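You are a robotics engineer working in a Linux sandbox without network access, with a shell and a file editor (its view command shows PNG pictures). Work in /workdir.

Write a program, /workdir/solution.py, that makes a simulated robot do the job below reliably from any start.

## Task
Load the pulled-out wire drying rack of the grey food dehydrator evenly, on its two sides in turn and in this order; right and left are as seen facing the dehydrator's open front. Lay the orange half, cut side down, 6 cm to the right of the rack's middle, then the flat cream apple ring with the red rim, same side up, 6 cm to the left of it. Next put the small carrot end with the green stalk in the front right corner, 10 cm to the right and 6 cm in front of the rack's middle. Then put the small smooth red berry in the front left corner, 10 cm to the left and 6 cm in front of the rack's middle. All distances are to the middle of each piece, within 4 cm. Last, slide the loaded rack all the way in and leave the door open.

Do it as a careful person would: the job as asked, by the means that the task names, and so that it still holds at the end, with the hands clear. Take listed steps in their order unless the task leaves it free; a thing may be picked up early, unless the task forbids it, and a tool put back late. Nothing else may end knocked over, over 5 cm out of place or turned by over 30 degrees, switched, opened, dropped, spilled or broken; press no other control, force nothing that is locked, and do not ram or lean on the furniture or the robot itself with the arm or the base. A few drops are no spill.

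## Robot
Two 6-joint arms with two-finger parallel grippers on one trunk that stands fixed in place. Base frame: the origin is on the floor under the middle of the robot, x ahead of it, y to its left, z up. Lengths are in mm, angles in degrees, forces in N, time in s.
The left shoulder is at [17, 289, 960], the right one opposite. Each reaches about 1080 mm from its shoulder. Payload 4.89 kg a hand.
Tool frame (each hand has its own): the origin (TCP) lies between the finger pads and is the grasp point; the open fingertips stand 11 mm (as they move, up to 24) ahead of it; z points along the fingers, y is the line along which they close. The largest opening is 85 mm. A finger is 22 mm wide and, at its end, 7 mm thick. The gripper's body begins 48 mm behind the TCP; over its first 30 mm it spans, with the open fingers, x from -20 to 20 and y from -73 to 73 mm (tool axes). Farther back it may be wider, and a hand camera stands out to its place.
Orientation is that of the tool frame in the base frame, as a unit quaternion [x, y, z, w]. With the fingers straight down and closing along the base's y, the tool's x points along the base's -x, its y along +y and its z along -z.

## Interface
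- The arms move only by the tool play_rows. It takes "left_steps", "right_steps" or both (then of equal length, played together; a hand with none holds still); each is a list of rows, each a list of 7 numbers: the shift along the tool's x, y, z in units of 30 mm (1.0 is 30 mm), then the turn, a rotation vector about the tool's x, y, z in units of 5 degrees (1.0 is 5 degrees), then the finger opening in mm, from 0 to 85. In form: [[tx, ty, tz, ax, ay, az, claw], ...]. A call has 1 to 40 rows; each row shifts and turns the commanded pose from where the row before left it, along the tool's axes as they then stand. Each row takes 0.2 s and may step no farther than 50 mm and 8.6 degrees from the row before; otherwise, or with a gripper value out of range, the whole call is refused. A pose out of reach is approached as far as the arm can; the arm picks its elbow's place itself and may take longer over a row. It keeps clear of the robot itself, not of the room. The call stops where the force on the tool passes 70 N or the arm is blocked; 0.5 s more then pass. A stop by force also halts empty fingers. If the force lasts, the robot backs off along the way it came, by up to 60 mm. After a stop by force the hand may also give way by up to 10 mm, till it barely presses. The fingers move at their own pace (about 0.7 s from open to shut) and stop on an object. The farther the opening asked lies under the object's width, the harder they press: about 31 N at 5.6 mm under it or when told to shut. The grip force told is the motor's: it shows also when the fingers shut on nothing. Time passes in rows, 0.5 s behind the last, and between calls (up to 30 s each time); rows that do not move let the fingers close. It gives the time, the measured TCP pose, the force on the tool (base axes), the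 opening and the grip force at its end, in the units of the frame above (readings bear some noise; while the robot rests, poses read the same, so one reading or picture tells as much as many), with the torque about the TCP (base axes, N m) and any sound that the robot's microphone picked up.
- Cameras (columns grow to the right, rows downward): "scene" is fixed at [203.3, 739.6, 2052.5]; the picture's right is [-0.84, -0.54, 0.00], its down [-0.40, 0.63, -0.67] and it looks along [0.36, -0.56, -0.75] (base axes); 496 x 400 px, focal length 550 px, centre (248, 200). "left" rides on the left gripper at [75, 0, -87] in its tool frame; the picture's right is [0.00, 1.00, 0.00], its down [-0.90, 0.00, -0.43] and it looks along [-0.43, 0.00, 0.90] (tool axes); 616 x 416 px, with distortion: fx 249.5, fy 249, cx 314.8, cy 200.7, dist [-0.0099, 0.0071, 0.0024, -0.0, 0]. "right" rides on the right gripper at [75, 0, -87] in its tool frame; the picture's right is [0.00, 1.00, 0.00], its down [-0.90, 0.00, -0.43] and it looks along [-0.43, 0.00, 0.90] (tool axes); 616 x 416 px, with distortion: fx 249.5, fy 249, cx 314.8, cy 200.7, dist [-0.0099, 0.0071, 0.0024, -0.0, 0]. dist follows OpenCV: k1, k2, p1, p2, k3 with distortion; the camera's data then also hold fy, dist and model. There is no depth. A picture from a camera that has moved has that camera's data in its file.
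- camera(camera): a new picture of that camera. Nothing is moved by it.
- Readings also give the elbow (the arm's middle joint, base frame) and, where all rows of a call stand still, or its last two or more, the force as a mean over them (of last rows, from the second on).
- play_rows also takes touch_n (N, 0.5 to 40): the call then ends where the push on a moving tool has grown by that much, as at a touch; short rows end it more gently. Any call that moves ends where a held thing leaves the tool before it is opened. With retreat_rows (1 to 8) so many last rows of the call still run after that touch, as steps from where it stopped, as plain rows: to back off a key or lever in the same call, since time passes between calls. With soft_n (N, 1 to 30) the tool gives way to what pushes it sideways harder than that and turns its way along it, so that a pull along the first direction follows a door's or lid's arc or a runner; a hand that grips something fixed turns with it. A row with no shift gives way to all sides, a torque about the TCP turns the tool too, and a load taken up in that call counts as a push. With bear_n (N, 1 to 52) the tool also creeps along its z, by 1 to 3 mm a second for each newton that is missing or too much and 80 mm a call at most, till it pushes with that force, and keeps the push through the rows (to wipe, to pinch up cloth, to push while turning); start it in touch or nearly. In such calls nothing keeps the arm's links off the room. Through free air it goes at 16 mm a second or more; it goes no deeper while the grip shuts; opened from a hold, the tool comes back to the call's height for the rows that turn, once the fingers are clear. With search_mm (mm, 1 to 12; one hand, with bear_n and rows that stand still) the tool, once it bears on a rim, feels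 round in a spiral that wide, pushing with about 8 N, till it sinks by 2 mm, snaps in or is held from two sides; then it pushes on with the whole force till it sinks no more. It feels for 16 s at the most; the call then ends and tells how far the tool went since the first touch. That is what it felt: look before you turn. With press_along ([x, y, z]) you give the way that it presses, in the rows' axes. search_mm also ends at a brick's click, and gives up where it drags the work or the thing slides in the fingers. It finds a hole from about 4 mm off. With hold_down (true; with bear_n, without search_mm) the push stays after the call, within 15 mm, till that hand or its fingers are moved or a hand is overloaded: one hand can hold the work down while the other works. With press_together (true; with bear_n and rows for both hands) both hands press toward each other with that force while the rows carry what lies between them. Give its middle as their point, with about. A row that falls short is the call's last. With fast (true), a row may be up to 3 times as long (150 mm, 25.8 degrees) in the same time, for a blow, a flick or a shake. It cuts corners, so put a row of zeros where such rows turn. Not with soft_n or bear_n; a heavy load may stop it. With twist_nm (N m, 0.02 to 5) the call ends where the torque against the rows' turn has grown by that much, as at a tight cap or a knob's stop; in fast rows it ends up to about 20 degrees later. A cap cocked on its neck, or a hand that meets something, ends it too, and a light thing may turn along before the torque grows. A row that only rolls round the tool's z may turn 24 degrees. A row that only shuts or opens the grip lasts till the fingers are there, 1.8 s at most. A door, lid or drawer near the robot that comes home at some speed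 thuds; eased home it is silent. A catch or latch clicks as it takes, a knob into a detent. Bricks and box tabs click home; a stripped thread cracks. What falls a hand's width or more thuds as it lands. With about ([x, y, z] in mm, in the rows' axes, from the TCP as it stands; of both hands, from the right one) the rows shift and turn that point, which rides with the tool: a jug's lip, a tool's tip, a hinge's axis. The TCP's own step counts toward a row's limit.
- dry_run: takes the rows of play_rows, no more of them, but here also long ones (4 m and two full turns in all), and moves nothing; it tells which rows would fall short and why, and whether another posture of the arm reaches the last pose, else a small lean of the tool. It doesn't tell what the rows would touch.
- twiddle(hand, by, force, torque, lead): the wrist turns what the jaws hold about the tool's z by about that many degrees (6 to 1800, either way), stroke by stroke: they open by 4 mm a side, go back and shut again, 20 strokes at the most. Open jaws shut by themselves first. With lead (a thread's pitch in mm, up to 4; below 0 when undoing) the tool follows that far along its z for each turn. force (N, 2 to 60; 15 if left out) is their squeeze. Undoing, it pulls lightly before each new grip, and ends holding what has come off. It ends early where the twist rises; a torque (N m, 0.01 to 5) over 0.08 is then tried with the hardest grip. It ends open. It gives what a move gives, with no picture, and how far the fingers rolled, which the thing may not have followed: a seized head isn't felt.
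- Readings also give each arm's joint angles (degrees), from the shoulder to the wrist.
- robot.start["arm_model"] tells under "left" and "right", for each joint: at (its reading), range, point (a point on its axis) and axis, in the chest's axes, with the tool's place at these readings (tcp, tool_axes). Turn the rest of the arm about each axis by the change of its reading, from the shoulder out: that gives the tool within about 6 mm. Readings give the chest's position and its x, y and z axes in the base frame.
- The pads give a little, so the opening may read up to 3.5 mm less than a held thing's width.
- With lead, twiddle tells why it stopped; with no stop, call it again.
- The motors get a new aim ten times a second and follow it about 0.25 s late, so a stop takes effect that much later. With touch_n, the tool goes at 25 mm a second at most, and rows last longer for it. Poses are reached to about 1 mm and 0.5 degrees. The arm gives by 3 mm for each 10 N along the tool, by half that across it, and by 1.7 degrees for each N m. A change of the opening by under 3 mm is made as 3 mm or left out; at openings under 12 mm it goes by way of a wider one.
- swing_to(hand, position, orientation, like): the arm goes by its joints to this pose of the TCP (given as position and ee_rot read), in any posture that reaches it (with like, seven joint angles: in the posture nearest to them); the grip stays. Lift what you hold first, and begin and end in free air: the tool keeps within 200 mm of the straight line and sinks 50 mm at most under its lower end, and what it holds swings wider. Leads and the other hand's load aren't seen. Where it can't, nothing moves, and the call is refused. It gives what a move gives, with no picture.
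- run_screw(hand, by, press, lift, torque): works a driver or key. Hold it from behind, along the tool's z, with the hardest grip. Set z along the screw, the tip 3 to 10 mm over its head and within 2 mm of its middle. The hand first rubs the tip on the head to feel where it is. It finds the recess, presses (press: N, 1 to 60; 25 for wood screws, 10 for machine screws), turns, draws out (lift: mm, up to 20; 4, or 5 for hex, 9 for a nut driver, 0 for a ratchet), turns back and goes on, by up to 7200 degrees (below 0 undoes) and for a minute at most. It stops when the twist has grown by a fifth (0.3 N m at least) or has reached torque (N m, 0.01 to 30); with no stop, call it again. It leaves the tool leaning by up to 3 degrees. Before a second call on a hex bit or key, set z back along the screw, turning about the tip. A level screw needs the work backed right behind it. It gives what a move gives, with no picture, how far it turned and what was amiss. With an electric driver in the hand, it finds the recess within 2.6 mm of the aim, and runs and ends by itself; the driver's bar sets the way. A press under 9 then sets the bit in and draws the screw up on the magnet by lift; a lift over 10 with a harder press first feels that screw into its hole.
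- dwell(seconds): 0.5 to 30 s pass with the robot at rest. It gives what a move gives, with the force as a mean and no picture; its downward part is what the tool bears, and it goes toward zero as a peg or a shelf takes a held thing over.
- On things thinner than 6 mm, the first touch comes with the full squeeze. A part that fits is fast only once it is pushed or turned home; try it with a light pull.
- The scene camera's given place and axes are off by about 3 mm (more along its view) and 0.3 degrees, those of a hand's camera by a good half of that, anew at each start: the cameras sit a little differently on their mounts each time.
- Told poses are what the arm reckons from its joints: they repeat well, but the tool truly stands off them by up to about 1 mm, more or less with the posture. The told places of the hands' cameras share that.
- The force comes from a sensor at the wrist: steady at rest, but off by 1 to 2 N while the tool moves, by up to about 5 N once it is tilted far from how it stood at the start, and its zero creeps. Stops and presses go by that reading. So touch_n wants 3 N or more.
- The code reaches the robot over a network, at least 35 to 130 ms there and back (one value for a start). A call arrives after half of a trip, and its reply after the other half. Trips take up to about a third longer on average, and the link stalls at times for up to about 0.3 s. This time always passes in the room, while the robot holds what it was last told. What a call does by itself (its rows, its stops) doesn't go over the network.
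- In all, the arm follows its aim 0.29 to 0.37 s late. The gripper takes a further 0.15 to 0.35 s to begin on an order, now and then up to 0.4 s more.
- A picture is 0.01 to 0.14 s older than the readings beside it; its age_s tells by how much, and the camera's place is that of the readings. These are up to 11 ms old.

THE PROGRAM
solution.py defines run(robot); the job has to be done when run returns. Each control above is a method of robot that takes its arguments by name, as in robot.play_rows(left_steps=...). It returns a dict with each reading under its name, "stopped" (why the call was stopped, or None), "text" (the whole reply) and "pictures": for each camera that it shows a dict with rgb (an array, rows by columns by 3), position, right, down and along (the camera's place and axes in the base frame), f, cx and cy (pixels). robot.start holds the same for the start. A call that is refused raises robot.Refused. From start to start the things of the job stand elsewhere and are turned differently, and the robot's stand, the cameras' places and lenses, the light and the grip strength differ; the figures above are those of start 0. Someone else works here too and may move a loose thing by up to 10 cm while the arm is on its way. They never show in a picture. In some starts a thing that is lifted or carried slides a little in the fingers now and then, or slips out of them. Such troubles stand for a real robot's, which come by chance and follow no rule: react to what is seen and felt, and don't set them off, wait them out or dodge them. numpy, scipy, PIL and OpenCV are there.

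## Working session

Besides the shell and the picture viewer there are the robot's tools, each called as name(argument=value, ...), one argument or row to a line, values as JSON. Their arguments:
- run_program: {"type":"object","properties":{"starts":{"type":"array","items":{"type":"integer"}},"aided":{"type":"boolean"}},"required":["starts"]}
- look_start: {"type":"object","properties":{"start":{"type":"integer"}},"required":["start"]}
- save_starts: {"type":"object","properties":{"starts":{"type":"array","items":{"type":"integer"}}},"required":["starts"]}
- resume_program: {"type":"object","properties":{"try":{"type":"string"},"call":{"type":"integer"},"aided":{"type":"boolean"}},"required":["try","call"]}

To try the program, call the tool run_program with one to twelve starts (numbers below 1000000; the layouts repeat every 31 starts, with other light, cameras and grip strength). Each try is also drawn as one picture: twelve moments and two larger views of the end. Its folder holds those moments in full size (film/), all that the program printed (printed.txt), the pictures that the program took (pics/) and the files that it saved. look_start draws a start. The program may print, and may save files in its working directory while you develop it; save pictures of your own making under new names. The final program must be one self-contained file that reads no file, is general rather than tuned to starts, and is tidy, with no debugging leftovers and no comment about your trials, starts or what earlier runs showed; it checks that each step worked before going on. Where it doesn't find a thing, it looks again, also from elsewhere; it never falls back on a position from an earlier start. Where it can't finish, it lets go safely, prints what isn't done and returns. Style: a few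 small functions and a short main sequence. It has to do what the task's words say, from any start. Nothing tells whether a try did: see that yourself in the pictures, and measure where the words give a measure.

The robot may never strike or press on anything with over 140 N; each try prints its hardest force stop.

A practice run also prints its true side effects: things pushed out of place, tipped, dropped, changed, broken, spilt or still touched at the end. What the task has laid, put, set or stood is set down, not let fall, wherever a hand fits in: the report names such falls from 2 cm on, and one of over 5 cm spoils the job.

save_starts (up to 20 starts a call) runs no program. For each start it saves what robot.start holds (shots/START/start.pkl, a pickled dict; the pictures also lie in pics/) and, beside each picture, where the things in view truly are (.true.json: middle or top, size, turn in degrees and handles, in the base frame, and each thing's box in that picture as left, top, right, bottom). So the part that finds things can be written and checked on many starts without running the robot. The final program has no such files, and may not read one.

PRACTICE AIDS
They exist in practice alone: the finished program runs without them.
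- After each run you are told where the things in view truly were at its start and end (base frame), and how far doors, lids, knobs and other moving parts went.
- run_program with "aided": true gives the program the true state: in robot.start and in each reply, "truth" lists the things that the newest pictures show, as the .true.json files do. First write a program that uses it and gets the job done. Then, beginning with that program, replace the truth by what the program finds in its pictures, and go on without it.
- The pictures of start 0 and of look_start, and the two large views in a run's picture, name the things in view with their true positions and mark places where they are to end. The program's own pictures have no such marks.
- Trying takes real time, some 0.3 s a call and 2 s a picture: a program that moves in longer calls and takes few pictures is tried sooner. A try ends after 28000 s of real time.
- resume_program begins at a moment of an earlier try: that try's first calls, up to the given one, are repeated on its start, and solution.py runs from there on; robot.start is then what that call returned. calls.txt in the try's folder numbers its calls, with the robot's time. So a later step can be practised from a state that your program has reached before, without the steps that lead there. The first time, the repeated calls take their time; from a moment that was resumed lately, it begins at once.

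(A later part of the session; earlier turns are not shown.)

View /workdir/tmp/m_scene_0.png

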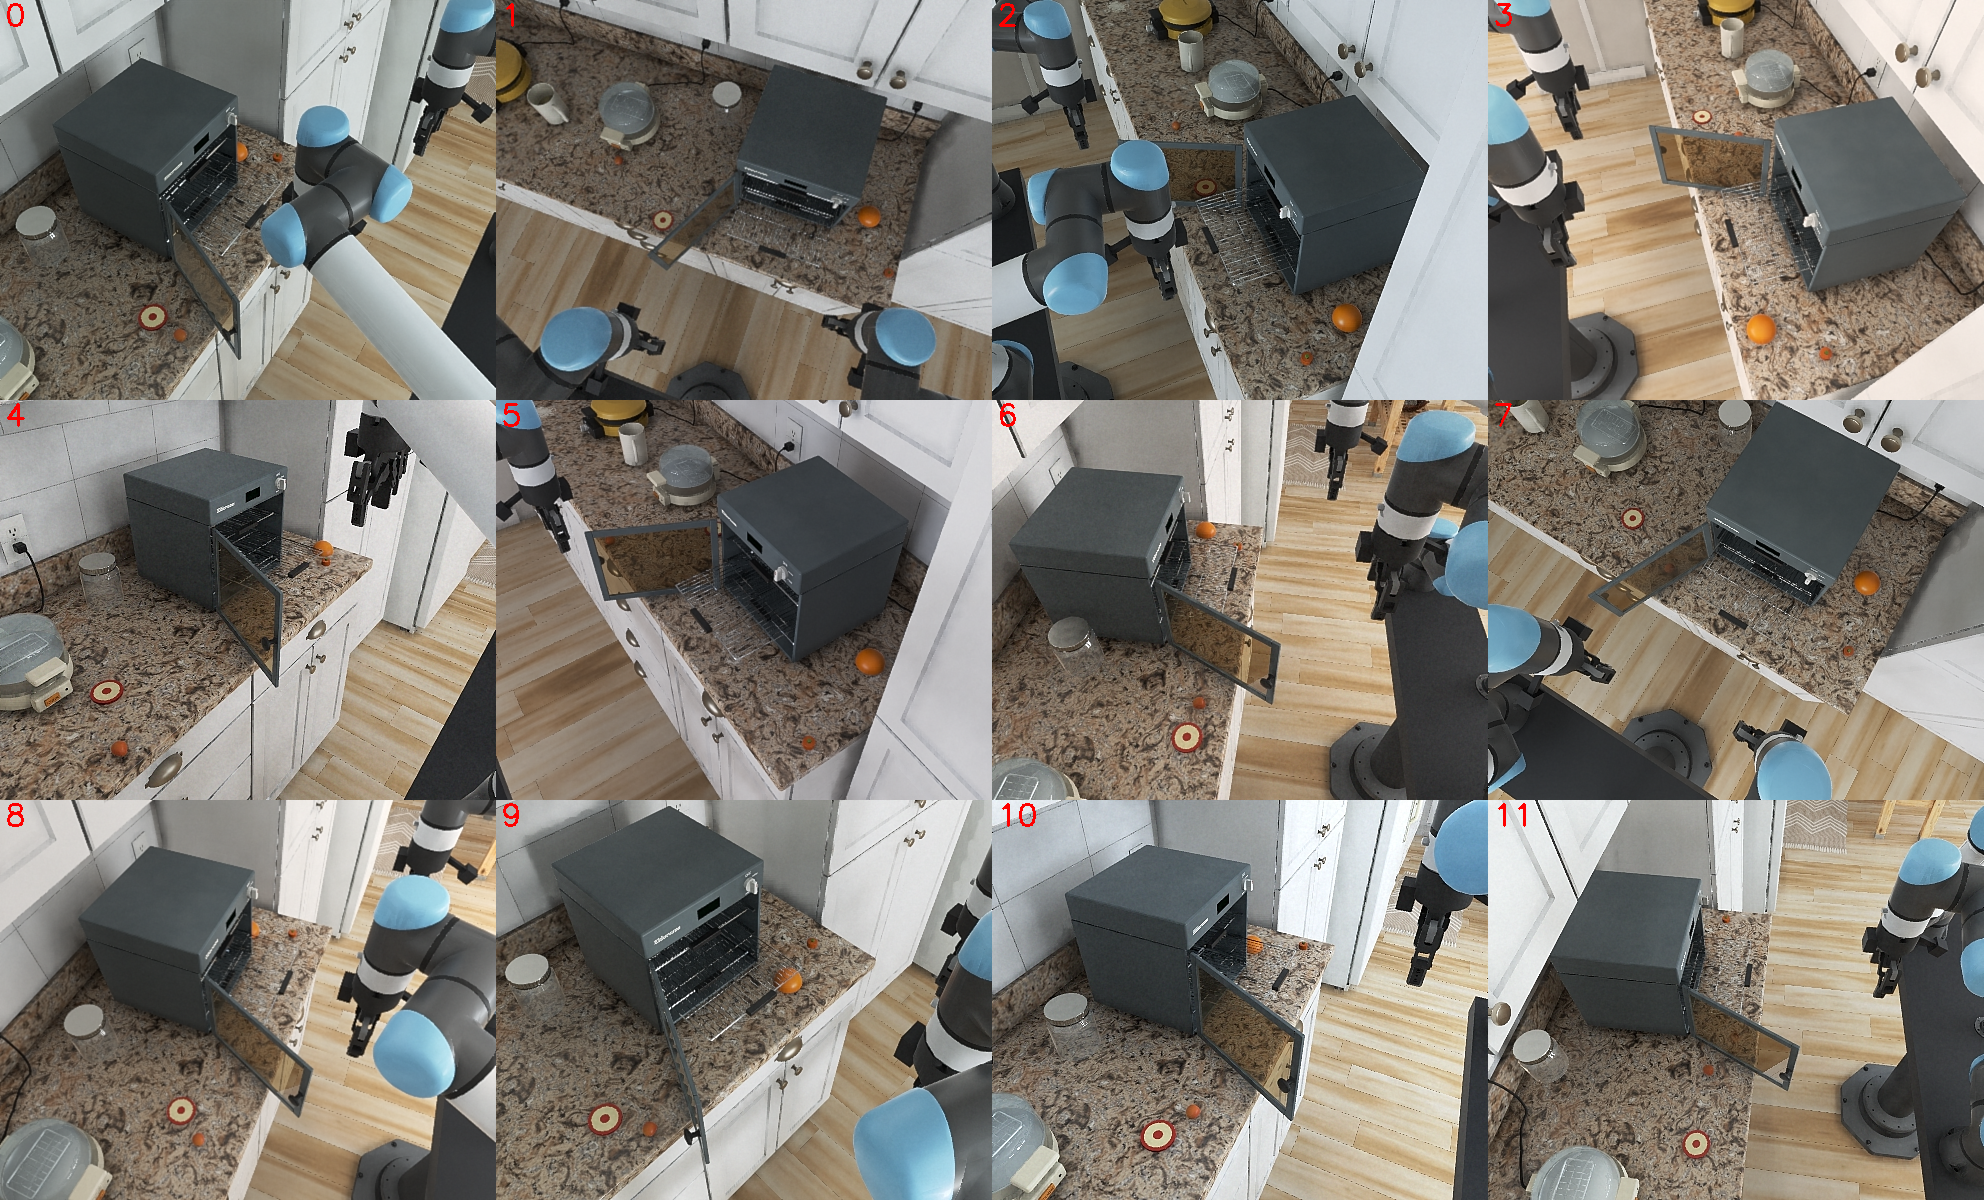

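```bash
cd /workdir; python3 -c "
import json,pickle
for i in range(31):
    T={}
    for c in ['scene','left','right']:
        for t in json.load(open(f'shots/{i}/pics/000_{c}.true.json'))['things']: T[t['name']]=t
    d=pickle.load(open(f'shots/{i}/start.pkl','rb'))
    r=T['dehydrator middle rack']['top']
    s='%2d rack %s yaw %s '%(i,r,T['dehydrator middle rack']['yaw'])
    for n in ['orange half','apple ring','carrot end','frozen strawberry']:
        if n in T: c=T[n]['centre']; s+=' | %s (%4d,%4d) rel(%4d,%4d)'%(n[:3],c[0],c[1],c[0]-r[0],c[1]-r[1])
        else: s+=' | %s ---'%n[:3]
    print(s, T['dehydrator door']['now'],T['dehydrator middle tray']['now'], [n for n in T if n not in ['orange half','apple ring','carrot end','frozen strawberry'] and not n.startswith('dehy')])
for i in range(31):
    d=pickle.load(open(f'shots/{i}/start.pkl','rb'))
    print(i,d['left_position'],d['left_ee_rot'],d['right_position'],d['right_ee_rot'],d['left_joint angles'],d['right_joint angles'],d['pictures']['left']['f'],d['pictures']['left']['rgb'].shape,d['pictures']['scene']['rgb'].shape)
"
```

```text
 0 rack [750.0, 10.0, 1026.0] yaw -90.0  | ora ( 886,-250) rel( 136,-260) | app ( 742, 317) rel(  -8, 307) | car ( 768,-296) rel(  18,-306) | fro ( 658, 323) rel( -92, 313) 115.0 170.0 []
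 1 rack [750.0, -40.0, 1026.0] yaw -90.0  | ora ( 893,-300) rel( 143,-260) | app ( 656, 321) rel( -94, 361) | car ( 734,-397) rel( -16,-357) | fro ( 797, 542) rel(  47, 582) 115.0 170.0 []
 2 rack [700.0, -140.0, 1026.0] yaw -90.0  | ora ( 854,-400) rel( 154,-260) | app ( 680, 130) rel( -20, 270) | car ( 716,-458) rel(  16,-318) | fro ( 680, 415) rel( -20, 555) 115.0 170.0 []
 3 rack [750.0, -90.0, 1026.0] yaw -90.0  | ora ( 668,-304) rel( -82,-214) | app ( 692, 449) rel( -58, 539) | car ( 794,-400) rel(  44,-310) | fro ( 788, 322) rel(  38, 412) 115.0 170.0 []
 4 rack [700.0, -40.0, 1026.0] yaw -90.0  | ora ( 711,-367) rel(  11,-327) | app ( 740, 476) rel(  40, 516) | car ( 659,-298) rel( -41,-258) | fro ( 597, 555) rel(-103, 595) 115.0 170.0 []
 5 rack [800.0, 60.0, 1026.0] yaw -90.0  | ora (1021,-200) rel( 221,-260) | app ( 971, 440) rel( 171, 380) | car ( 760,-286) rel( -40,-346) | fro ( 676, 560) rel(-124, 500) 115.0 170.0 []
 6 rack [750.0, -90.0, 1026.0] yaw -90.0  | ora ( 800,-414) rel(  50,-324) | app ( 693, 303) rel( -57, 393) | car ( 678,-347) rel( -72,-257) | fro ( 683, 223) rel( -67, 313) 115.0 170.0 []
 7 rack [700.0, -40.0, 1026.0] yaw -90.0  | ora ( 907,-300) rel( 207,-260) | app ( 725, 382) rel(  25, 422) | car ( 706,-343) rel(   6,-303) | fro ( 651, 203) rel( -49, 243) 115.0 170.0 []
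 8 rack [750.0, -90.0, 1026.0] yaw -90.0  | ora ( 862,-350) rel( 112,-260) | app ( 777, 286) rel(  27, 376) | car ( 722,-387) rel( -28,-297) | fro ( 707, 334) rel( -43, 424) 115.0 170.0 []Traceback (most recent call last):
  File "<string>", line 13, in <module>
    print(s, T['dehydrator door']['now'],T['dehydrator middle tray']['now'], [n for n in T if n not in ['orange half','apple ring','carrot end','frozen strawberry'] and not n.startswith('dehy')])
             ~^^^^^^^^^^^^^^^^^^^
KeyError: 'dehydrator door'
```

View /workdir/tmp/m_scene_12.png

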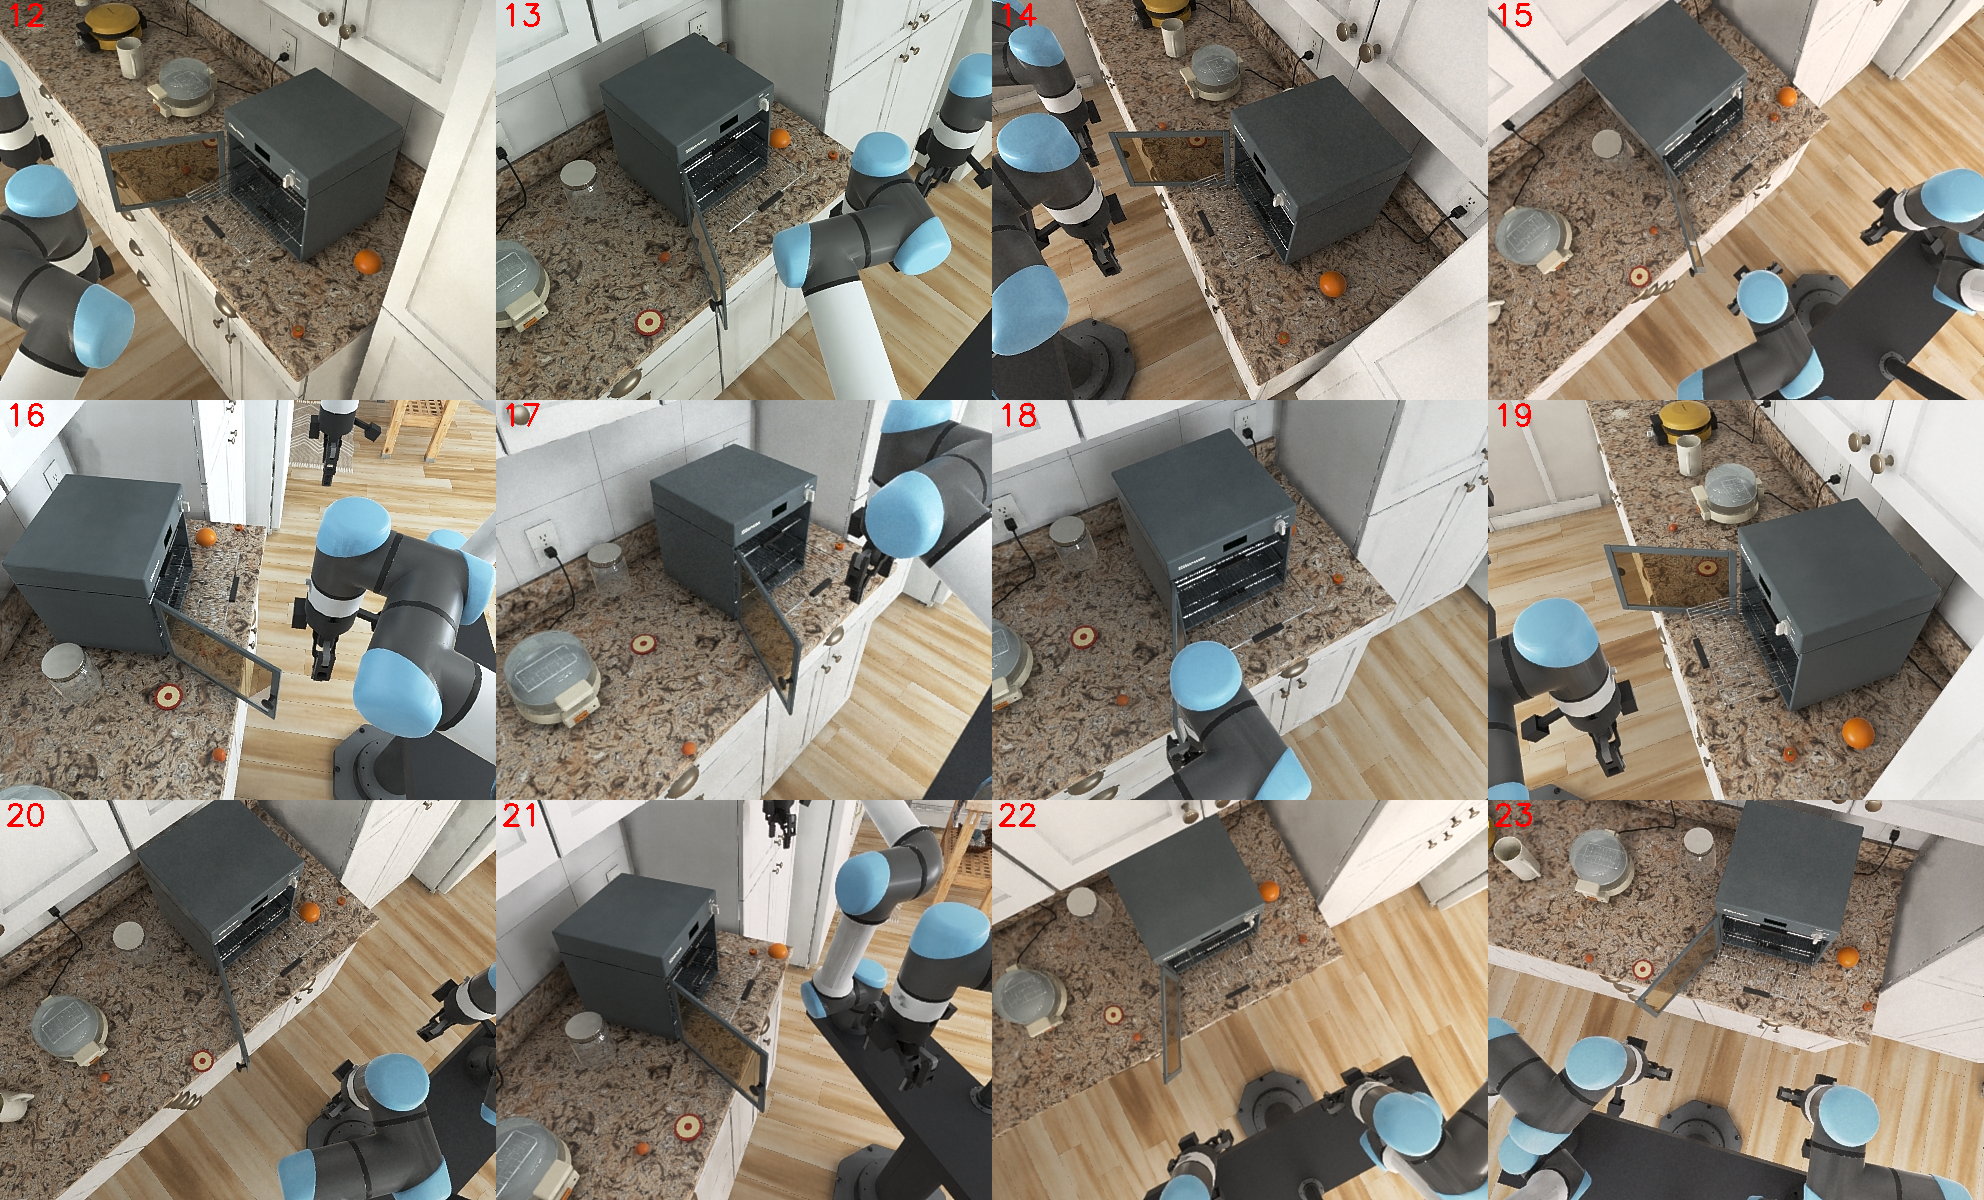

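View /workdir/tmp/m_right_0.png

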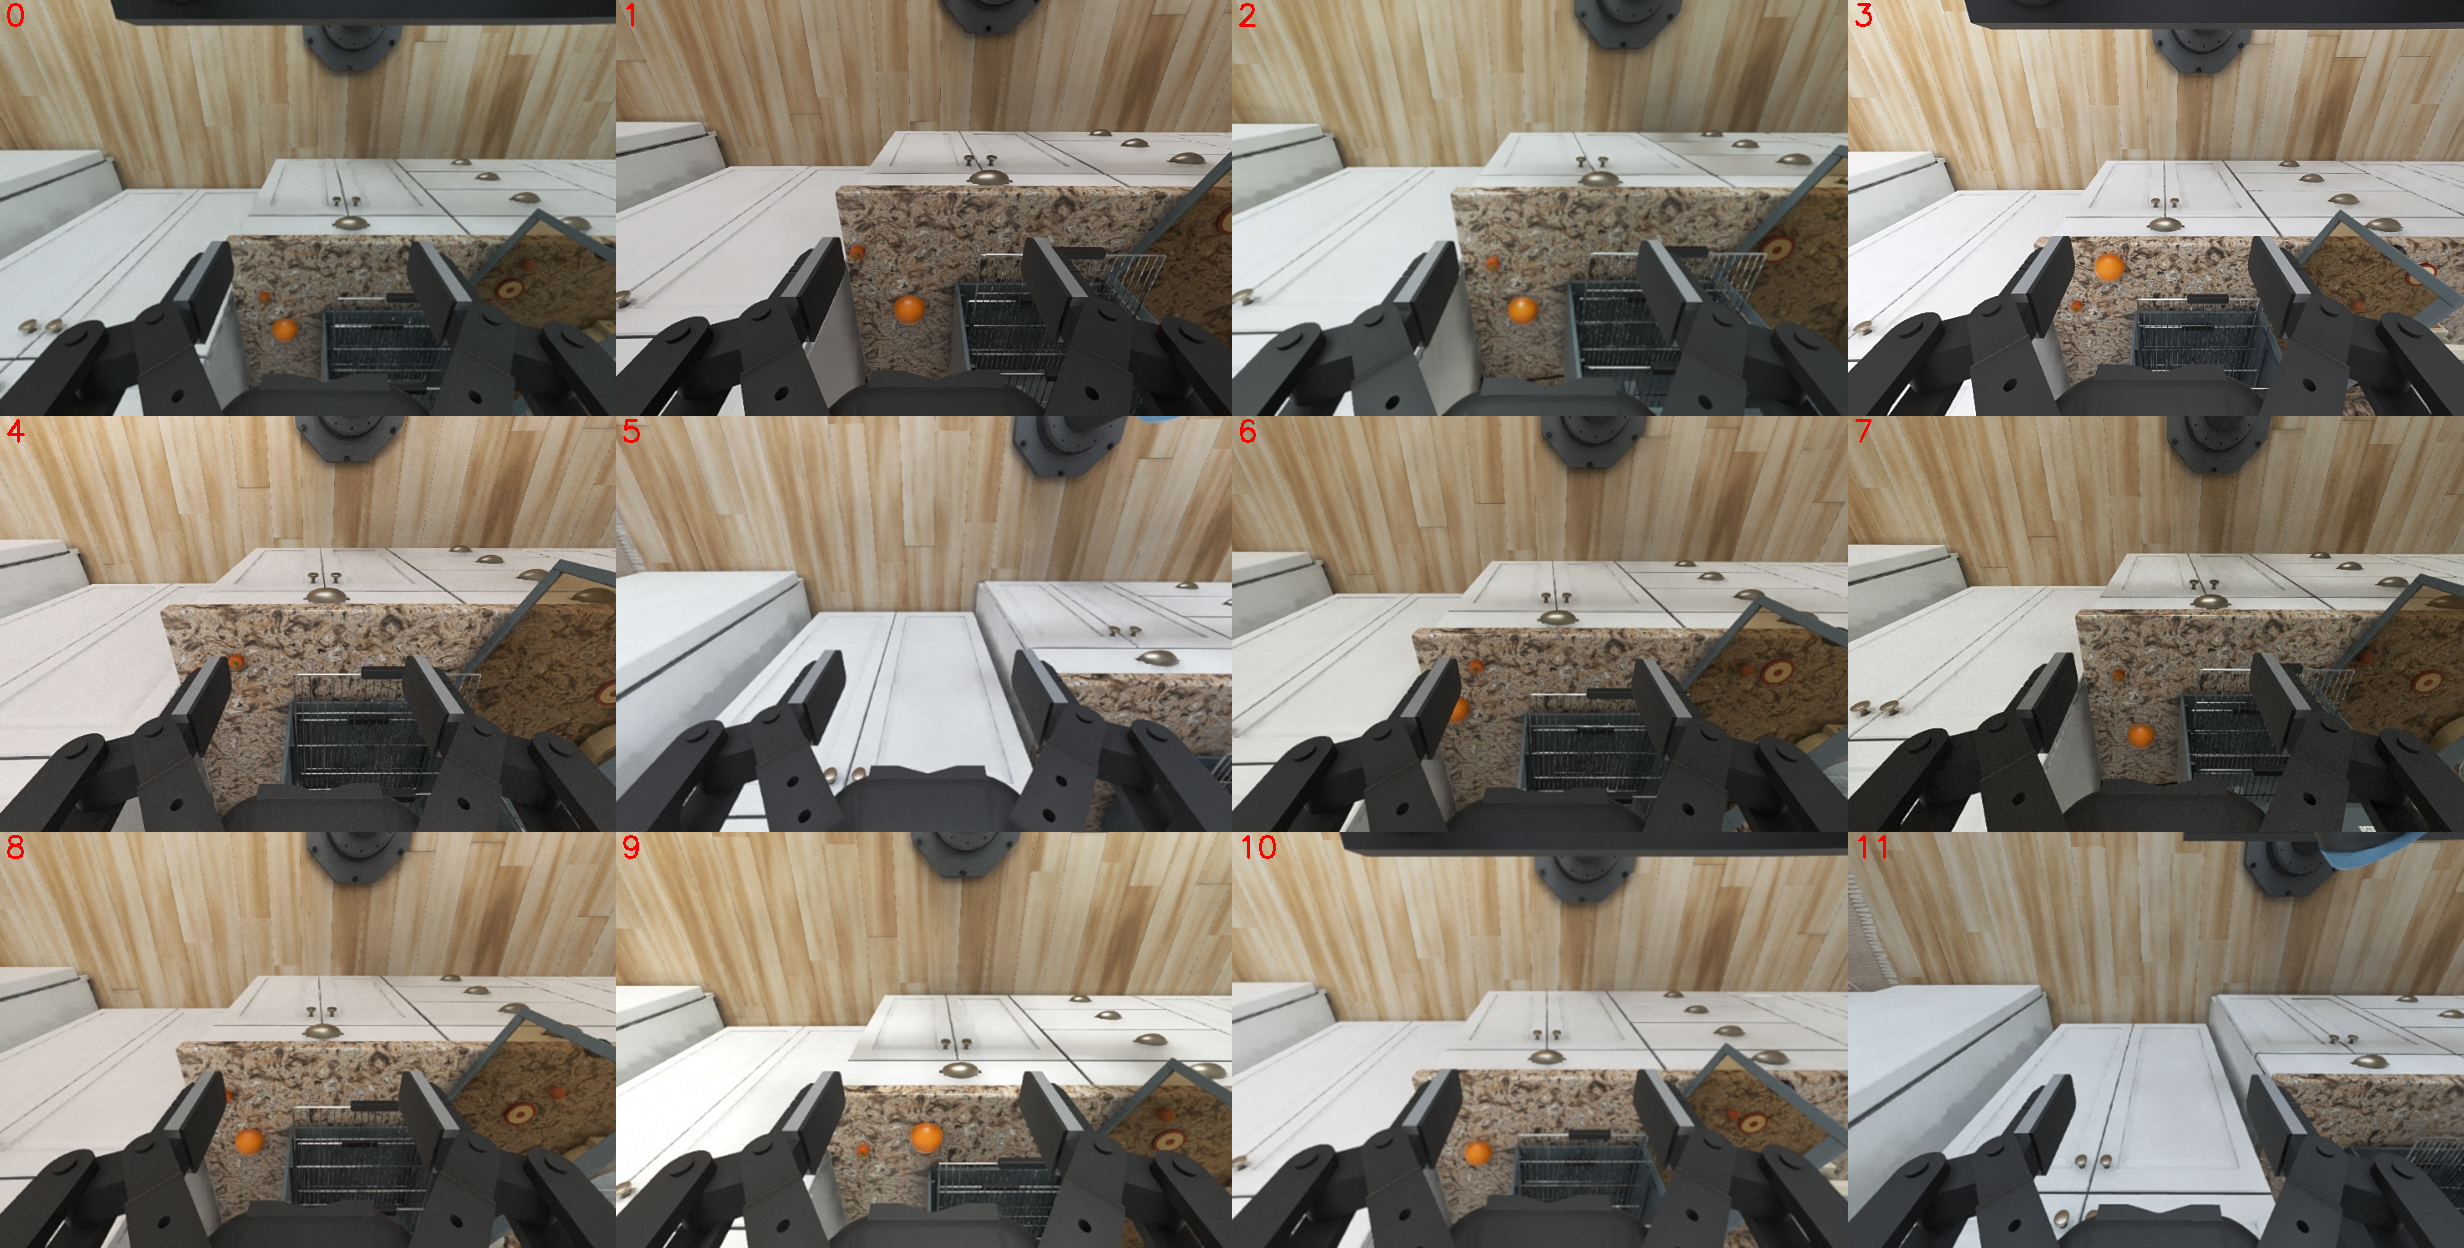

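```bash
cd /workdir; python3 -c "
import json,pickle
for i in range(31):
    T={}
    for c in ['scene','left','right']:
        for t in json.load(open(f'shots/{i}/pics/000_{c}.true.json'))['things']: T[t['name']]=t
    d=pickle.load(open(f'shots/{i}/start.pkl','rb'))
    r=T['dehydrator middle rack']['top']
    s='%2d rack %4d %4d %d yaw %s '%(i,*r,T['dehydrator middle rack']['yaw'])
    for n in ['orange half','apple ring','carrot end','frozen strawberry']:
        if n in T: c=T[n]['centre']; s+=' | %s (%4d,%4d) rel(%4d,%4d)'%(n[:3],c[0],c[1],c[0]-r[0],c[1]-r[1])
        else: s+=' | %s ---                      '%n[:3]
    print(s, T.get('dehydrator door',{}).get('now'),T['dehydrator middle tray']['now'], [n for n in T if n not in ['orange half','apple ring','carrot end','frozen strawberry'] and not n.startswith('dehy')])
for i in range(31):
    d=pickle.load(open(f'shots/{i}/start.pkl','rb'))
    print(i,d['left_position'],d['left_ee_rot'],d['right_position'],d['right_ee_rot'],d['left_joint angles'],d['right_joint angles'],d['pictures']['left']['f'],d['pictures']['left']['rgb'].shape,d['pictures']['scene']['rgb'].shape)
"
```

```text
 0 rack  750   10 1026 yaw -90.0  | ora ( 886,-250) rel( 136,-260) | app ( 742, 317) rel(  -8, 307) | car ( 768,-296) rel(  18,-306) | fro ( 658, 323) rel( -92, 313) 115.0 170.0 []
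 1 rack  750  -40 1026 yaw -90.0  | ora ( 893,-300) rel( 143,-260) | app ( 656, 321) rel( -94, 361) | car ( 734,-397) rel( -16,-357) | fro ( 797, 542) rel(  47, 582) 115.0 170.0 []
 2 rack  700 -140 1026 yaw -90.0  | ora ( 854,-400) rel( 154,-260) | app ( 680, 130) rel( -20, 270) | car ( 716,-458) rel(  16,-318) | fro ( 680, 415) rel( -20, 555) 115.0 170.0 []
 3 rack  750  -90 1026 yaw -90.0  | ora ( 668,-304) rel( -82,-214) | app ( 692, 449) rel( -58, 539) | car ( 794,-400) rel(  44,-310) | fro ( 788, 322) rel(  38, 412) 115.0 170.0 []
 4 rack  700  -40 1026 yaw -90.0  | ora ( 711,-367) rel(  11,-327) | app ( 740, 476) rel(  40, 516) | car ( 659,-298) rel( -41,-258) | fro ( 597, 555) rel(-103, 595) 115.0 170.0 []
 5 rack  800   60 1026 yaw -90.0  | ora (1021,-200) rel( 221,-260) | app ( 971, 440) rel( 171, 380) | car ( 760,-286) rel( -40,-346) | fro ( 676, 560) rel(-124, 500) 115.0 170.0 []
 6 rack  750  -90 1026 yaw -90.0  | ora ( 800,-414) rel(  50,-324) | app ( 693, 303) rel( -57, 393) | car ( 678,-347) rel( -72,-257) | fro ( 683, 223) rel( -67, 313) 115.0 170.0 []
 7 rack  700  -40 1026 yaw -90.0  | ora ( 907,-300) rel( 207,-260) | app ( 725, 382) rel(  25, 422) | car ( 706,-343) rel(   6,-303) | fro ( 651, 203) rel( -49, 243) 115.0 170.0 []
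 8 rack  750  -90 1026 yaw -90.0  | ora ( 862,-350) rel( 112,-260) | app ( 777, 286) rel(  27, 376) | car ( 722,-387) rel( -28,-297) | fro ( 707, 334) rel( -43, 424) 115.0 170.0 []
 9 rack  850   10 1026 yaw -90.0  | ora ( 815,-152) rel( -35,-162) | app ( 828, 381) rel( -22, 371) | car ( 856,-294) rel(   6,-304) | fro ( 745, 333) rel(-105, 323) None 170.0 []
10 rack  750  -90 1026 yaw -90.0  | ora ( 839,-350) rel(  89,-260) | app ( 738, 335) rel( -12, 425) | car ( 693,-414) rel( -57,-324) | fro ( 700, 265) rel( -50, 355) 115.0 170.0 []
11 rack  800   60 1026 yaw -90.0  | ora ---                       | app ( 778, 514) rel( -22, 454) | car ( 817,-269) rel(  17,-329) | fro ( 781, 318) rel( -19, 258) 115.0 170.0 []
12 rack  850  110 1026 yaw -90.0  | ora (1054,-150) rel( 204,-260) | app (1004, 490) rel( 154, 380) | car ( 776,-195) rel( -74,-305) | fro ( 861, 416) rel(  11, 306) 115.0 170.0 []
13 rack  800  -40 1026 yaw -90.0  | ora ( 914,-300) rel( 114,-260) | app ( 706, 364) rel( -94, 404) | car ( 753,-364) rel( -47,-324) | fro ( 819, 224) rel(  19, 264) 115.0 170.0 []
14 rack  750  -90 1026 yaw -90.0  | ora ( 901,-350) rel( 151,-260) | app ( 776, 286) rel(  26, 376) | car ( 712,-413) rel( -38,-323) | fro ( 691, 390) rel( -59, 480) 115.0 170.0 []
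15 rack  800  -40 1026 yaw -90.0  | ora ( 819,-369) rel(  19,-329) | app ( 695, 410) rel(-105, 450) | car ( 795,-282) rel(  -5,-242) | fro ( 776, 282) rel( -24, 322) 115.0 170.0 []
16 rack  750 -140 1026 yaw -90.0  | ora ( 800,-435) rel(  50,-295) | app ( 775, 127) rel(  25, 267) | car ( 700,-497) rel( -50,-357) | fro ( 626, 246) rel(-124, 386) 115.0 170.0 []
17 rack  700   60 1026 yaw -90.0  | ora ---                       | app ( 873, 440) rel( 173, 380) | car ( 738,-260) rel(  38,-320) | fro ( 568, 555) rel(-132, 495) 115.0 170.0 []
18 rack  800   60 1026 yaw -90.0  | ora (1027,-200) rel( 227,-260) | app ( 977, 440) rel( 177, 380) | car ( 798,-230) rel(  -2,-290) | fro ( 765, 418) rel( -35, 358) 115.0 170.0 []
19 rack  800  -40 1026 yaw -90.0  | ora ( 984,-300) rel( 184,-260) | app ( 833, 316) rel(  33, 356) | car ( 817,-290) rel(  17,-250) | fro ( 786, 523) rel( -14, 563) 115.0 170.0 []
20 rack  800  -90 1026 yaw -90.0  | ora ( 831,-309) rel(  31,-219) | app ( 680, 279) rel(-120, 369) | car ( 790,-419) rel( -10,-329) | fro ( 832, 528) rel(  32, 618) 115.0 170.0 []
21 rack  502 -559 1026 yaw -135.0  | ora ( 200,-722) rel(-302,-163) | app ( 715,-234) rel( 213, 325) | car ( 282,-757) rel(-220,-198) | fro ( 827,-225) rel( 325, 334) 115.0 170.0 ['upper pantry left door']
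22 rack  750  -90 1026 yaw -90.0  | ora ( 922,-350) rel( 172,-260) | app ( 786, 315) rel(  36, 405) | car ( 720,-374) rel( -30,-284) | fro ( 682, 275) rel( -68, 365) 115.0 170.0 []
23 rack  750  -90 1026 yaw -90.0  | ora ( 875,-350) rel( 125,-260) | app ( 654, 286) rel( -96, 376) | car ( 726,-443) rel( -24,-353) | fro ( 643, 463) rel(-107, 553) 115.0 170.0 []
24 rack  700  -40 1026 yaw -90.0  | ora ( 625,-285) rel( -75,-245) | app ( 714, 480) rel(  14, 520) | car ( 662,-364) rel( -38,-324) | fro ( 664, 248) rel( -36, 288) 115.0 170.0 ['food dehydrator']
25 rack  700  -40 1026 yaw -90.0  | ora ( 750,-349) rel(  50,-309) | app ( 727, 321) rel(  27, 361) | car ( 678,-378) rel( -22,-338) | fro ( 696, 413) rel(  -4, 453) 115.0 170.0 []
26 rack  750   10 1026 yaw -90.0  | ora ( 944,-250) rel( 194,-260) | app ( 795, 338) rel(  45, 328) | car ( 698,-323) rel( -52,-333) | fro ( 654, 414) rel( -96, 404) 115.0 170.0 []
27 rack  750 -140 1026 yaw -90.0  | ora ( 878,-400) rel( 128,-260) | app ( 707, 152) rel( -43, 292) | car ( 724,-463) rel( -26,-323) | fro ( 638, 250) rel(-112, 390) 115.0 170.0 []
28 rack  700  -40 1026 yaw -90.0  | ora ( 892,-300) rel( 192,-260) | app ( 842, 340) rel( 142, 380) | car ( 684,-358) rel( -16,-318) | fro ( 657, 606) rel( -43, 646) 115.0 170.0 []
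29 rack  700  160 1026 yaw -90.0  | ora ( 903,-100) rel( 203,-260) | app ( 706, 547) rel(   6, 387) | car ( 727,-178) rel(  27,-338) | fro ( 671, 771) rel( -29, 611) 115.0 170.0 []
30 rack  800 -140 1026 yaw -90.0  | ora ( 761,-352) rel( -39,-212) | app ( 839, 294) rel(  39, 434) | car ( 795,-470) rel(  -5,-330) | fro ( 697, 185) rel(-103, 325) 115.0 170.0 []
0 [449.0, 152.9, 1231.6] [0.0, 1.0, 0.0, 0.0] [351.0, -165.5, 1297.1] [0.0, 1.0, 0.001, 0.0] [17.9, -3.9, 0.0, 80.7, 76.8, 90.0, 18.0] [20.8, -12.7, 0.0, 77.8, 65.2, 89.9, 20.9] 249.5 (416, 616, 3) (400, 496, 3)
1 [348.6, 171.0, 1286.6] [0.0, 1.0, -0.001, 0.002] [500.7, -252.1, 1240.1] [0.0, 1.0, 0.0, 0.0] [20.2, -14.2, 0.0, 80.7, 66.7, 90.0, 20.2] [4.4, -3.7, 0.0, 79.2, 75.5, 90.0, 4.4] 249.5 (416, 616, 3) (400, 496, 3)
2 [379.3, 81.9, 1268.5] [0.0, 1.0, 0.0, 0.0] [443.1, -344.0, 1254.5] [0.001, 1.0, 0.002, 0.001] [29.9, -3.5, 0.0, 74.7, 71.2, 90.0, 29.9] [-8.9, -14.3, 0.0, 85.7, 71.5, 89.8, -8.8] 249.5 (416, 616, 3) (400, 496, 3)
3 [366.7, 128.1, 1280.7] [-0.001, 1.0, 0.0, 0.0] [344.5, -179.0, 1300.2] [0.0, 1.0, 0.001, 0.0] [25.1, -8.6, 0.0, 77.3, 68.6, 90.0, 25.2] [19.2, -14.4, 0.0, 78.6, 64.3, 89.9, 19.2] 249.5 (416, 616, 3) (400, 496, 3)
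4 [356.2, 154.2, 1317.9] [0.0, 1.0, 0.0, 0.0] [450.6, -146.2, 1231.8] [0.0, 1.0, 0.0, 0.0] [22.2, -9.9, 0.0, 72.3, 62.5, 90.0, 22.2] [18.7, -3.2, 0.0, 80.0, 76.8, 90.0, 18.7] 249.5 (416, 616, 3) (400, 496, 3)
5 [489.0, 274.6, 1237.8] [0.0, 1.0, 0.0, 0.0] [395.1, -582.9, 1215.9] [0.0, 1.0, 0.0, -0.001] [1.5, -6.4, 0.0, 82.0, 75.6, 90.0, 1.5] [-46.9, -18.1, 0.0, 94.2, 76.0, 90.1, -46.9] 249.5 (416, 616, 3) (400, 496, 3)
6 [359.3, 145.5, 1271.0] [0.001, 1.0, 0.0, 0.0] [430.7, -198.1, 1267.2] [0.0, 1.0, 0.0, 0.0] [23.3, -11.4, 0.0, 81.1, 69.7, 90.0, 23.2] [12.9, -8.0, 0.0, 78.9, 70.9, 90.0, 12.9] 249.5 (416, 616, 3) (400, 496, 3)
7 [367.2, 125.5, 1296.6] [0.0, 1.0, 0.0, 0.0] [408.5, -241.0, 1294.7] [0.0, 1.0, 0.0, 0.0] [25.4, -7.5, 0.0, 73.8, 66.3, 90.0, 25.4] [7.2, -12.1, 0.0, 77.9, 65.7, 90.0, 7.2] 249.5 (416, 616, 3) (400, 496, 3)
8 [455.9, 131.7, 1231.6] [0.001, 1.0, 0.001, -0.001] [433.3, -192.7, 1270.4] [0.001, 1.0, 0.0, 0.0] [20.2, -1.4, 0.0, 78.3, 76.8, 90.1, 20.2] [13.5, -7.2, 0.0, 77.8, 70.6, 90.0, 13.5] 249.5 (416, 616, 3) (400, 496, 3)
9 [356.7, 152.0, 1292.6] [0.001, 1.0, 0.001, 0.0] [452.6, -141.8, 1225.3] [0.0, 1.0, 0.0, 0.0] [22.6, -11.2, 0.0, 77.5, 66.3, 90.1, 22.5] [19.2, -2.8, 0.0, 80.6, 77.8, 90.0, 19.2] 249.5 (416, 616, 3) (400, 496, 3)
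10 [376.2, 95.5, 1283.5] [0.001, 1.0, 0.0, 0.0] [348.2, -170.6, 1284.3] [-0.001, 1.0, 0.0, -0.001] [28.5, -4.4, 0.0, 73.2, 68.8, 90.0, 28.5] [20.3, -14.1, 0.0, 80.9, 66.8, 90.0, 20.2] 249.5 (416, 616, 3) (400, 496, 3)
11 [419.4, 221.0, 1274.1] [0.0, 1.0, 0.0, -0.001] [381.8, -594.1, 1300.1] [0.0, 1.0, 0.0, 0.0] [9.9, -10.6, 0.0, 80.0, 69.3, 89.9, 9.9] [-49.9, -15.3, 0.0, 79.2, 64.0, 90.0, -49.9] 249.5 (416, 616, 3) (400, 496, 3)
12 [413.2, 233.0, 1262.5] [0.0, 1.0, 0.0, 0.0] [366.1, -127.4, 1316.2] [0.0, 1.0, 0.0, -0.001] [8.3, -12.7, 0.0, 83.3, 70.6, 90.0, 8.3] [25.3, -6.5, 0.0, 69.8, 63.3, 90.0, 25.3] 249.5 (416, 616, 3) (400, 496, 3)
13 [372.3, 108.0, 1281.8] [0.001, 1.0, -0.001, 0.001] [365.4, -129.9, 1292.5] [0.0, 1.0, 0.0, 0.0] [27.2, -6.2, 0.0, 75.1, 69.0, 89.9, 27.2] [25.0, -8.2, 0.0, 75.1, 66.8, 90.0, 25.0] 249.5 (416, 616, 3) (400, 496, 3)
14 [456.7, 128.5, 1196.2] [0.001, 1.0, 0.0, 0.002] [434.9, -188.7, 1267.8] [0.001, 1.0, 0.0, 0.0] [20.5, -2.0, 0.0, 84.2, 82.3, 90.1, 20.5] [14.0, -6.9, 0.0, 77.8, 71.0, 90.0, 14.0] 249.5 (416, 616, 3) (400, 496, 3)
15 [444.7, 163.5, 1226.3] [0.0, 1.0, 0.0, -0.001] [362.3, -138.9, 1288.7] [0.0, 1.0, 0.002, -0.001] [16.8, -5.4, 0.0, 82.9, 77.4, 89.9, 16.8] [23.8, -9.7, 0.0, 76.9, 67.3, 89.8, 23.8] 249.5 (416, 616, 3) (400, 496, 3)
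16 [453.2, 139.4, 1235.1] [0.0, 1.0, 0.0, 0.0] [454.0, -328.5, 1277.7] [0.0, 1.0, 0.0, 0.0] [19.4, -2.3, 0.0, 78.6, 76.3, 90.0, 19.4] [-6.3, -11.3, 0.0, 79.9, 68.6, 90.0, -6.3] 249.5 (416, 616, 3) (400, 496, 3)
17 [404.5, 247.2, 1279.9] [0.0, 1.0, 0.0, 0.0] [395.2, -578.7, 1286.7] [-0.001, 1.0, 0.0, 0.001] [6.2, -13.8, 0.0, 81.4, 67.6, 90.0, 6.3] [-46.5, -15.4, 0.0, 81.5, 66.2, 90.0, -46.6] 249.5 (416, 616, 3) (400, 496, 3)
18 [467.2, 310.0, 1258.6] [0.0, 1.0, 0.0, 0.0] [387.4, -589.9, 1295.1] [0.0, 1.0, 0.0, 0.0] [-3.4, -9.9, 0.0, 81.7, 71.9, 90.0, -3.4] [-48.7, -15.2, 0.0, 80.0, 64.9, 90.0, -48.7] 249.5 (416, 616, 3) (400, 496, 3)
19 [355.3, 155.8, 1312.8] [0.001, 1.0, 0.0, 0.0] [497.1, -259.5, 1216.6] [0.0, 1.0, 0.0, 0.0] [22.0, -10.4, 0.0, 73.6, 63.2, 90.0, 22.0] [3.5, -5.2, 0.0, 84.1, 78.9, 90.0, 3.5] 249.5 (416, 616, 3) (400, 496, 3)
20 [375.5, 98.3, 1287.1] [0.001, 1.0, 0.001, -0.001] [355.9, -155.6, 1286.8] [0.001, 1.0, 0.001, 0.0] [28.3, -4.5, 0.0, 72.7, 68.1, 90.0, 28.2] [21.9, -11.9, 0.0, 79.0, 67.1, 89.9, 22.1] 249.5 (416, 616, 3) (400, 496, 3)
21 [386.1, -39.2, 1228.4] [0.0, 1.0, 0.0, 0.0] [171.4, -811.3, 1282.7] [0.0, 1.0, -0.001, -0.001] [40.9, 8.9, 0.0, 67.8, 76.7, 90.0, 40.9] [-93.4, -10.8, 0.0, 78.7, 68.0, 90.1, -93.3] 249.5 (416, 616, 3) (400, 496, 3)
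22 [358.9, 147.7, 1271.0] [0.0, 1.0, 0.0, 0.0] [334.2, -196.2, 1315.0] [0.0, 1.0, 0.0, 0.001] [23.0, -11.7, 0.0, 81.2, 69.6, 90.0, 22.9] [17.0, -15.9, 0.0, 77.2, 61.4, 90.0, 16.9] 249.5 (416, 616, 3) (400, 496, 3)
23 [371.8, 109.2, 1254.3] [0.003, 1.0, 0.0, 0.001] [398.6, -257.0, 1274.6] [0.0, 1.0, 0.002, 0.001] [27.2, -7.5, 0.0, 80.5, 73.0, 90.1, 27.0] [4.7, -15.4, 0.0, 83.4, 68.1, 89.9, 4.7] 249.5 (416, 616, 3) (400, 496, 3)
24 [444.6, 165.8, 1245.8] [0.0, 1.0, 0.0, 0.001] [514.0, -222.6, 1216.7] [0.0, 1.0, 0.0, -0.001] [16.5, -5.0, 0.0, 79.6, 74.6, 90.0, 16.6] [7.8, -1.1, 0.0, 80.2, 79.1, 90.0, 7.8] 249.5 (416, 616, 3) (400, 496, 3)
25 [347.0, 174.0, 1308.6] [0.0, 1.0, 0.0, 0.0] [424.8, -210.3, 1264.6] [0.0, 1.0, 0.0, 0.0] [19.9, -13.1, 0.0, 76.3, 63.1, 90.0, 19.8] [11.3, -9.7, 0.0, 80.7, 71.0, 90.0, 11.4] 249.5 (416, 616, 3) (400, 496, 3)
26 [411.0, 235.9, 1277.6] [0.0, 1.0, -0.001, -0.001] [503.3, -245.4, 1237.8] [-0.001, 1.0, -0.001, -0.001] [7.9, -12.3, 0.0, 80.6, 68.2, 89.9, 7.9] [5.2, -3.0, 0.0, 78.9, 75.8, 90.0, 5.0] 249.5 (416, 616, 3) (400, 496, 3)
27 [376.4, 95.2, 1233.1] [0.0, 1.0, 0.0, 0.0] [474.8, -299.5, 1259.0] [0.001, 1.0, 0.001, 0.001] [28.5, -6.4, 0.0, 82.8, 76.3, 90.0, 28.6] [-1.9, -8.5, 0.0, 80.6, 72.2, 89.9, -1.8] 249.5 (416, 616, 3) (400, 496, 3)
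28 [431.0, 197.6, 1266.1] [0.001, 1.0, 0.0, -0.001] [368.1, -121.6, 1294.1] [0.0, 1.0, 0.0, 0.0] [12.9, -8.0, 0.0, 79.1, 71.0, 90.0, 12.8] [25.9, -7.2, 0.0, 73.9, 66.8, 90.0, 25.8] 249.5 (416, 616, 3) (400, 496, 3)
29 [498.6, 401.2, 1243.6] [0.0, 1.0, 0.0, 0.001] [413.6, -527.8, 1195.5] [0.0, 1.0, 0.0, 0.0] [-15.4, -8.1, 0.0, 82.6, 74.6, 90.0, -15.3] [-38.2, -19.2, 0.0, 98.0, 78.8, 90.0, -38.2] 249.5 (416, 616, 3) (400, 496, 3)
30 [457.7, 124.5, 1195.8] [0.0, 1.0, 0.0, 0.0] [341.4, -183.9, 1318.3] [0.0, 1.0, 0.001, 0.0] [20.9, -1.5, 0.0, 83.8, 82.3, 90.0, 20.9] [18.6, -13.9, 0.0, 75.3, 61.4, 89.9, 18.5] 249.5 (416, 616, 3) (400, 496, 3)
```

View /workdir/tmp/m_scene_24.png

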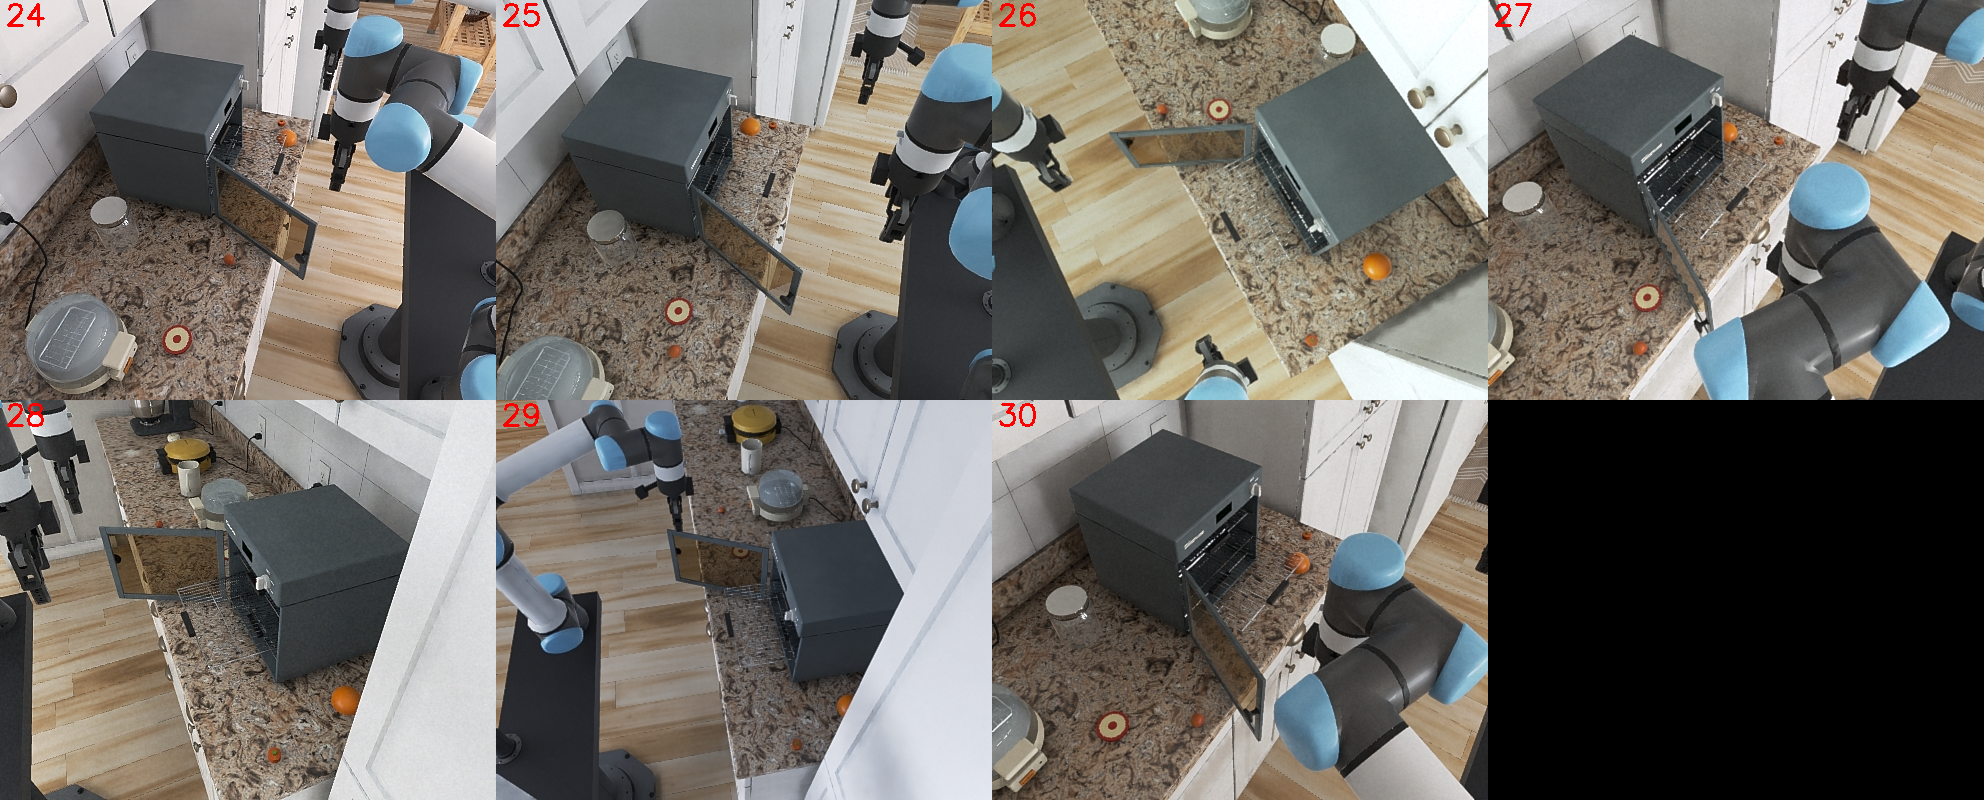

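```bash
cd /workdir; grep -h -E "food dehydrator|pantry" tmp/truth.txt; grep -A9 "== 21" tmp/truth.txt; python3 -c "
import cv2, numpy as np
ims=[cv2.resize(cv2.imread(f'shots/{i}/pics/000_scene.png'),None,fx=2,fy=2,interpolation=cv2.INTER_CUBIC) for i in (9,5,4,12)]
cv2.imwrite('tmp/a.png',np.vstack([np.hstack(ims[:2]),np.hstack(ims[2:])]))
"
```

```text
    upper pantry left door {'centre': [115.0, -1043.0, 1597.0], 'handles': [[-29.0, -1144.0, 1106.0]], 'axis': [0.0, 0.0, -1.0], 'pivot': [251.0, -893.0, 1046.0], 'now': 0.0}
    food dehydrator {'centre': [906.0, -40.0, 1071.0], 'size': [320.0, 308.0, 315.0], 'yaw': -90.0, 'tilt': 0, 'foot_top_z': [914.0, 1229.0]}
== 21 [386.1, -39.2, 1228.4] [171.4, -811.3, 1282.7] [0.0, 0.1, 959.9] [ 769.7  192.3 1774.3] 378.5 249.5
    orange half {'centre': [200.0, -722.0, 932.0], 'size': [72.0, 72.0, 36.0], 'yaw': 138.0, 'tilt': 0, 'foot_top_z': [914.0, 950.0]}
    dehydrator middle rack {'top': [502.0, -559.0, 1026.0], 'size': [250.0, 160.0], 'yaw': -135.0}
    apple ring {'centre': [715.0, -234.0, 917.0], 'size': [68.0, 65.0, 6.0], 'yaw': 36.0, 'tilt': 0, 'foot_top_z': [914.0, 920.0]}
    carrot end {'centre': [282.0, -757.0, 924.0], 'size': [28.0, 28.0, 20.0], 'yaw': -154.0, 'tilt': 0, 'foot_top_z': [914.0, 934.0]}
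    frozen strawberry {'centre': [827.0, -225.0, 927.0], 'size': [28.0, 30.0, 28.0], 'yaw': 105.0, 'tilt': 8, 'foot_top_z': [911.0, 944.0]}
    dehydrator middle tray {'centre': [515.0, -571.0, 1024.0], 'handles': [[432.0, -489.0, 1030.0]], 'axis': [-0.71, 0.71, 0.0], 'now': 170.0}
    dehydrator dial {'centre': [454.0, -666.0, 1196.0], 'handles': [[450.0, -662.0, 1196.0]], 'axis': [0.71, -0.71, 0.0], 'pivot': [461.0, -673.0, 1196.0], 'now': 0.0}
    upper pantry left door {'centre': [115.0, -1043.0, 1597.0], 'handles': [[-29.0, -1144.0, 1106.0]], 'axis': [0.0, 0.0, -1.0], 'pivot': [251.0, -893.0, 1046.0], 'now': 0.0}
    dehydrator door {'centre': [591.0, -332.0, 1041.0], 'handles': [[564.0, -187.0, 1044.0]], 'axis': [0.0, 0.0, -1.0], 'pivot': [649.0, -482.0, 914.0], 'now': 115.0}
```

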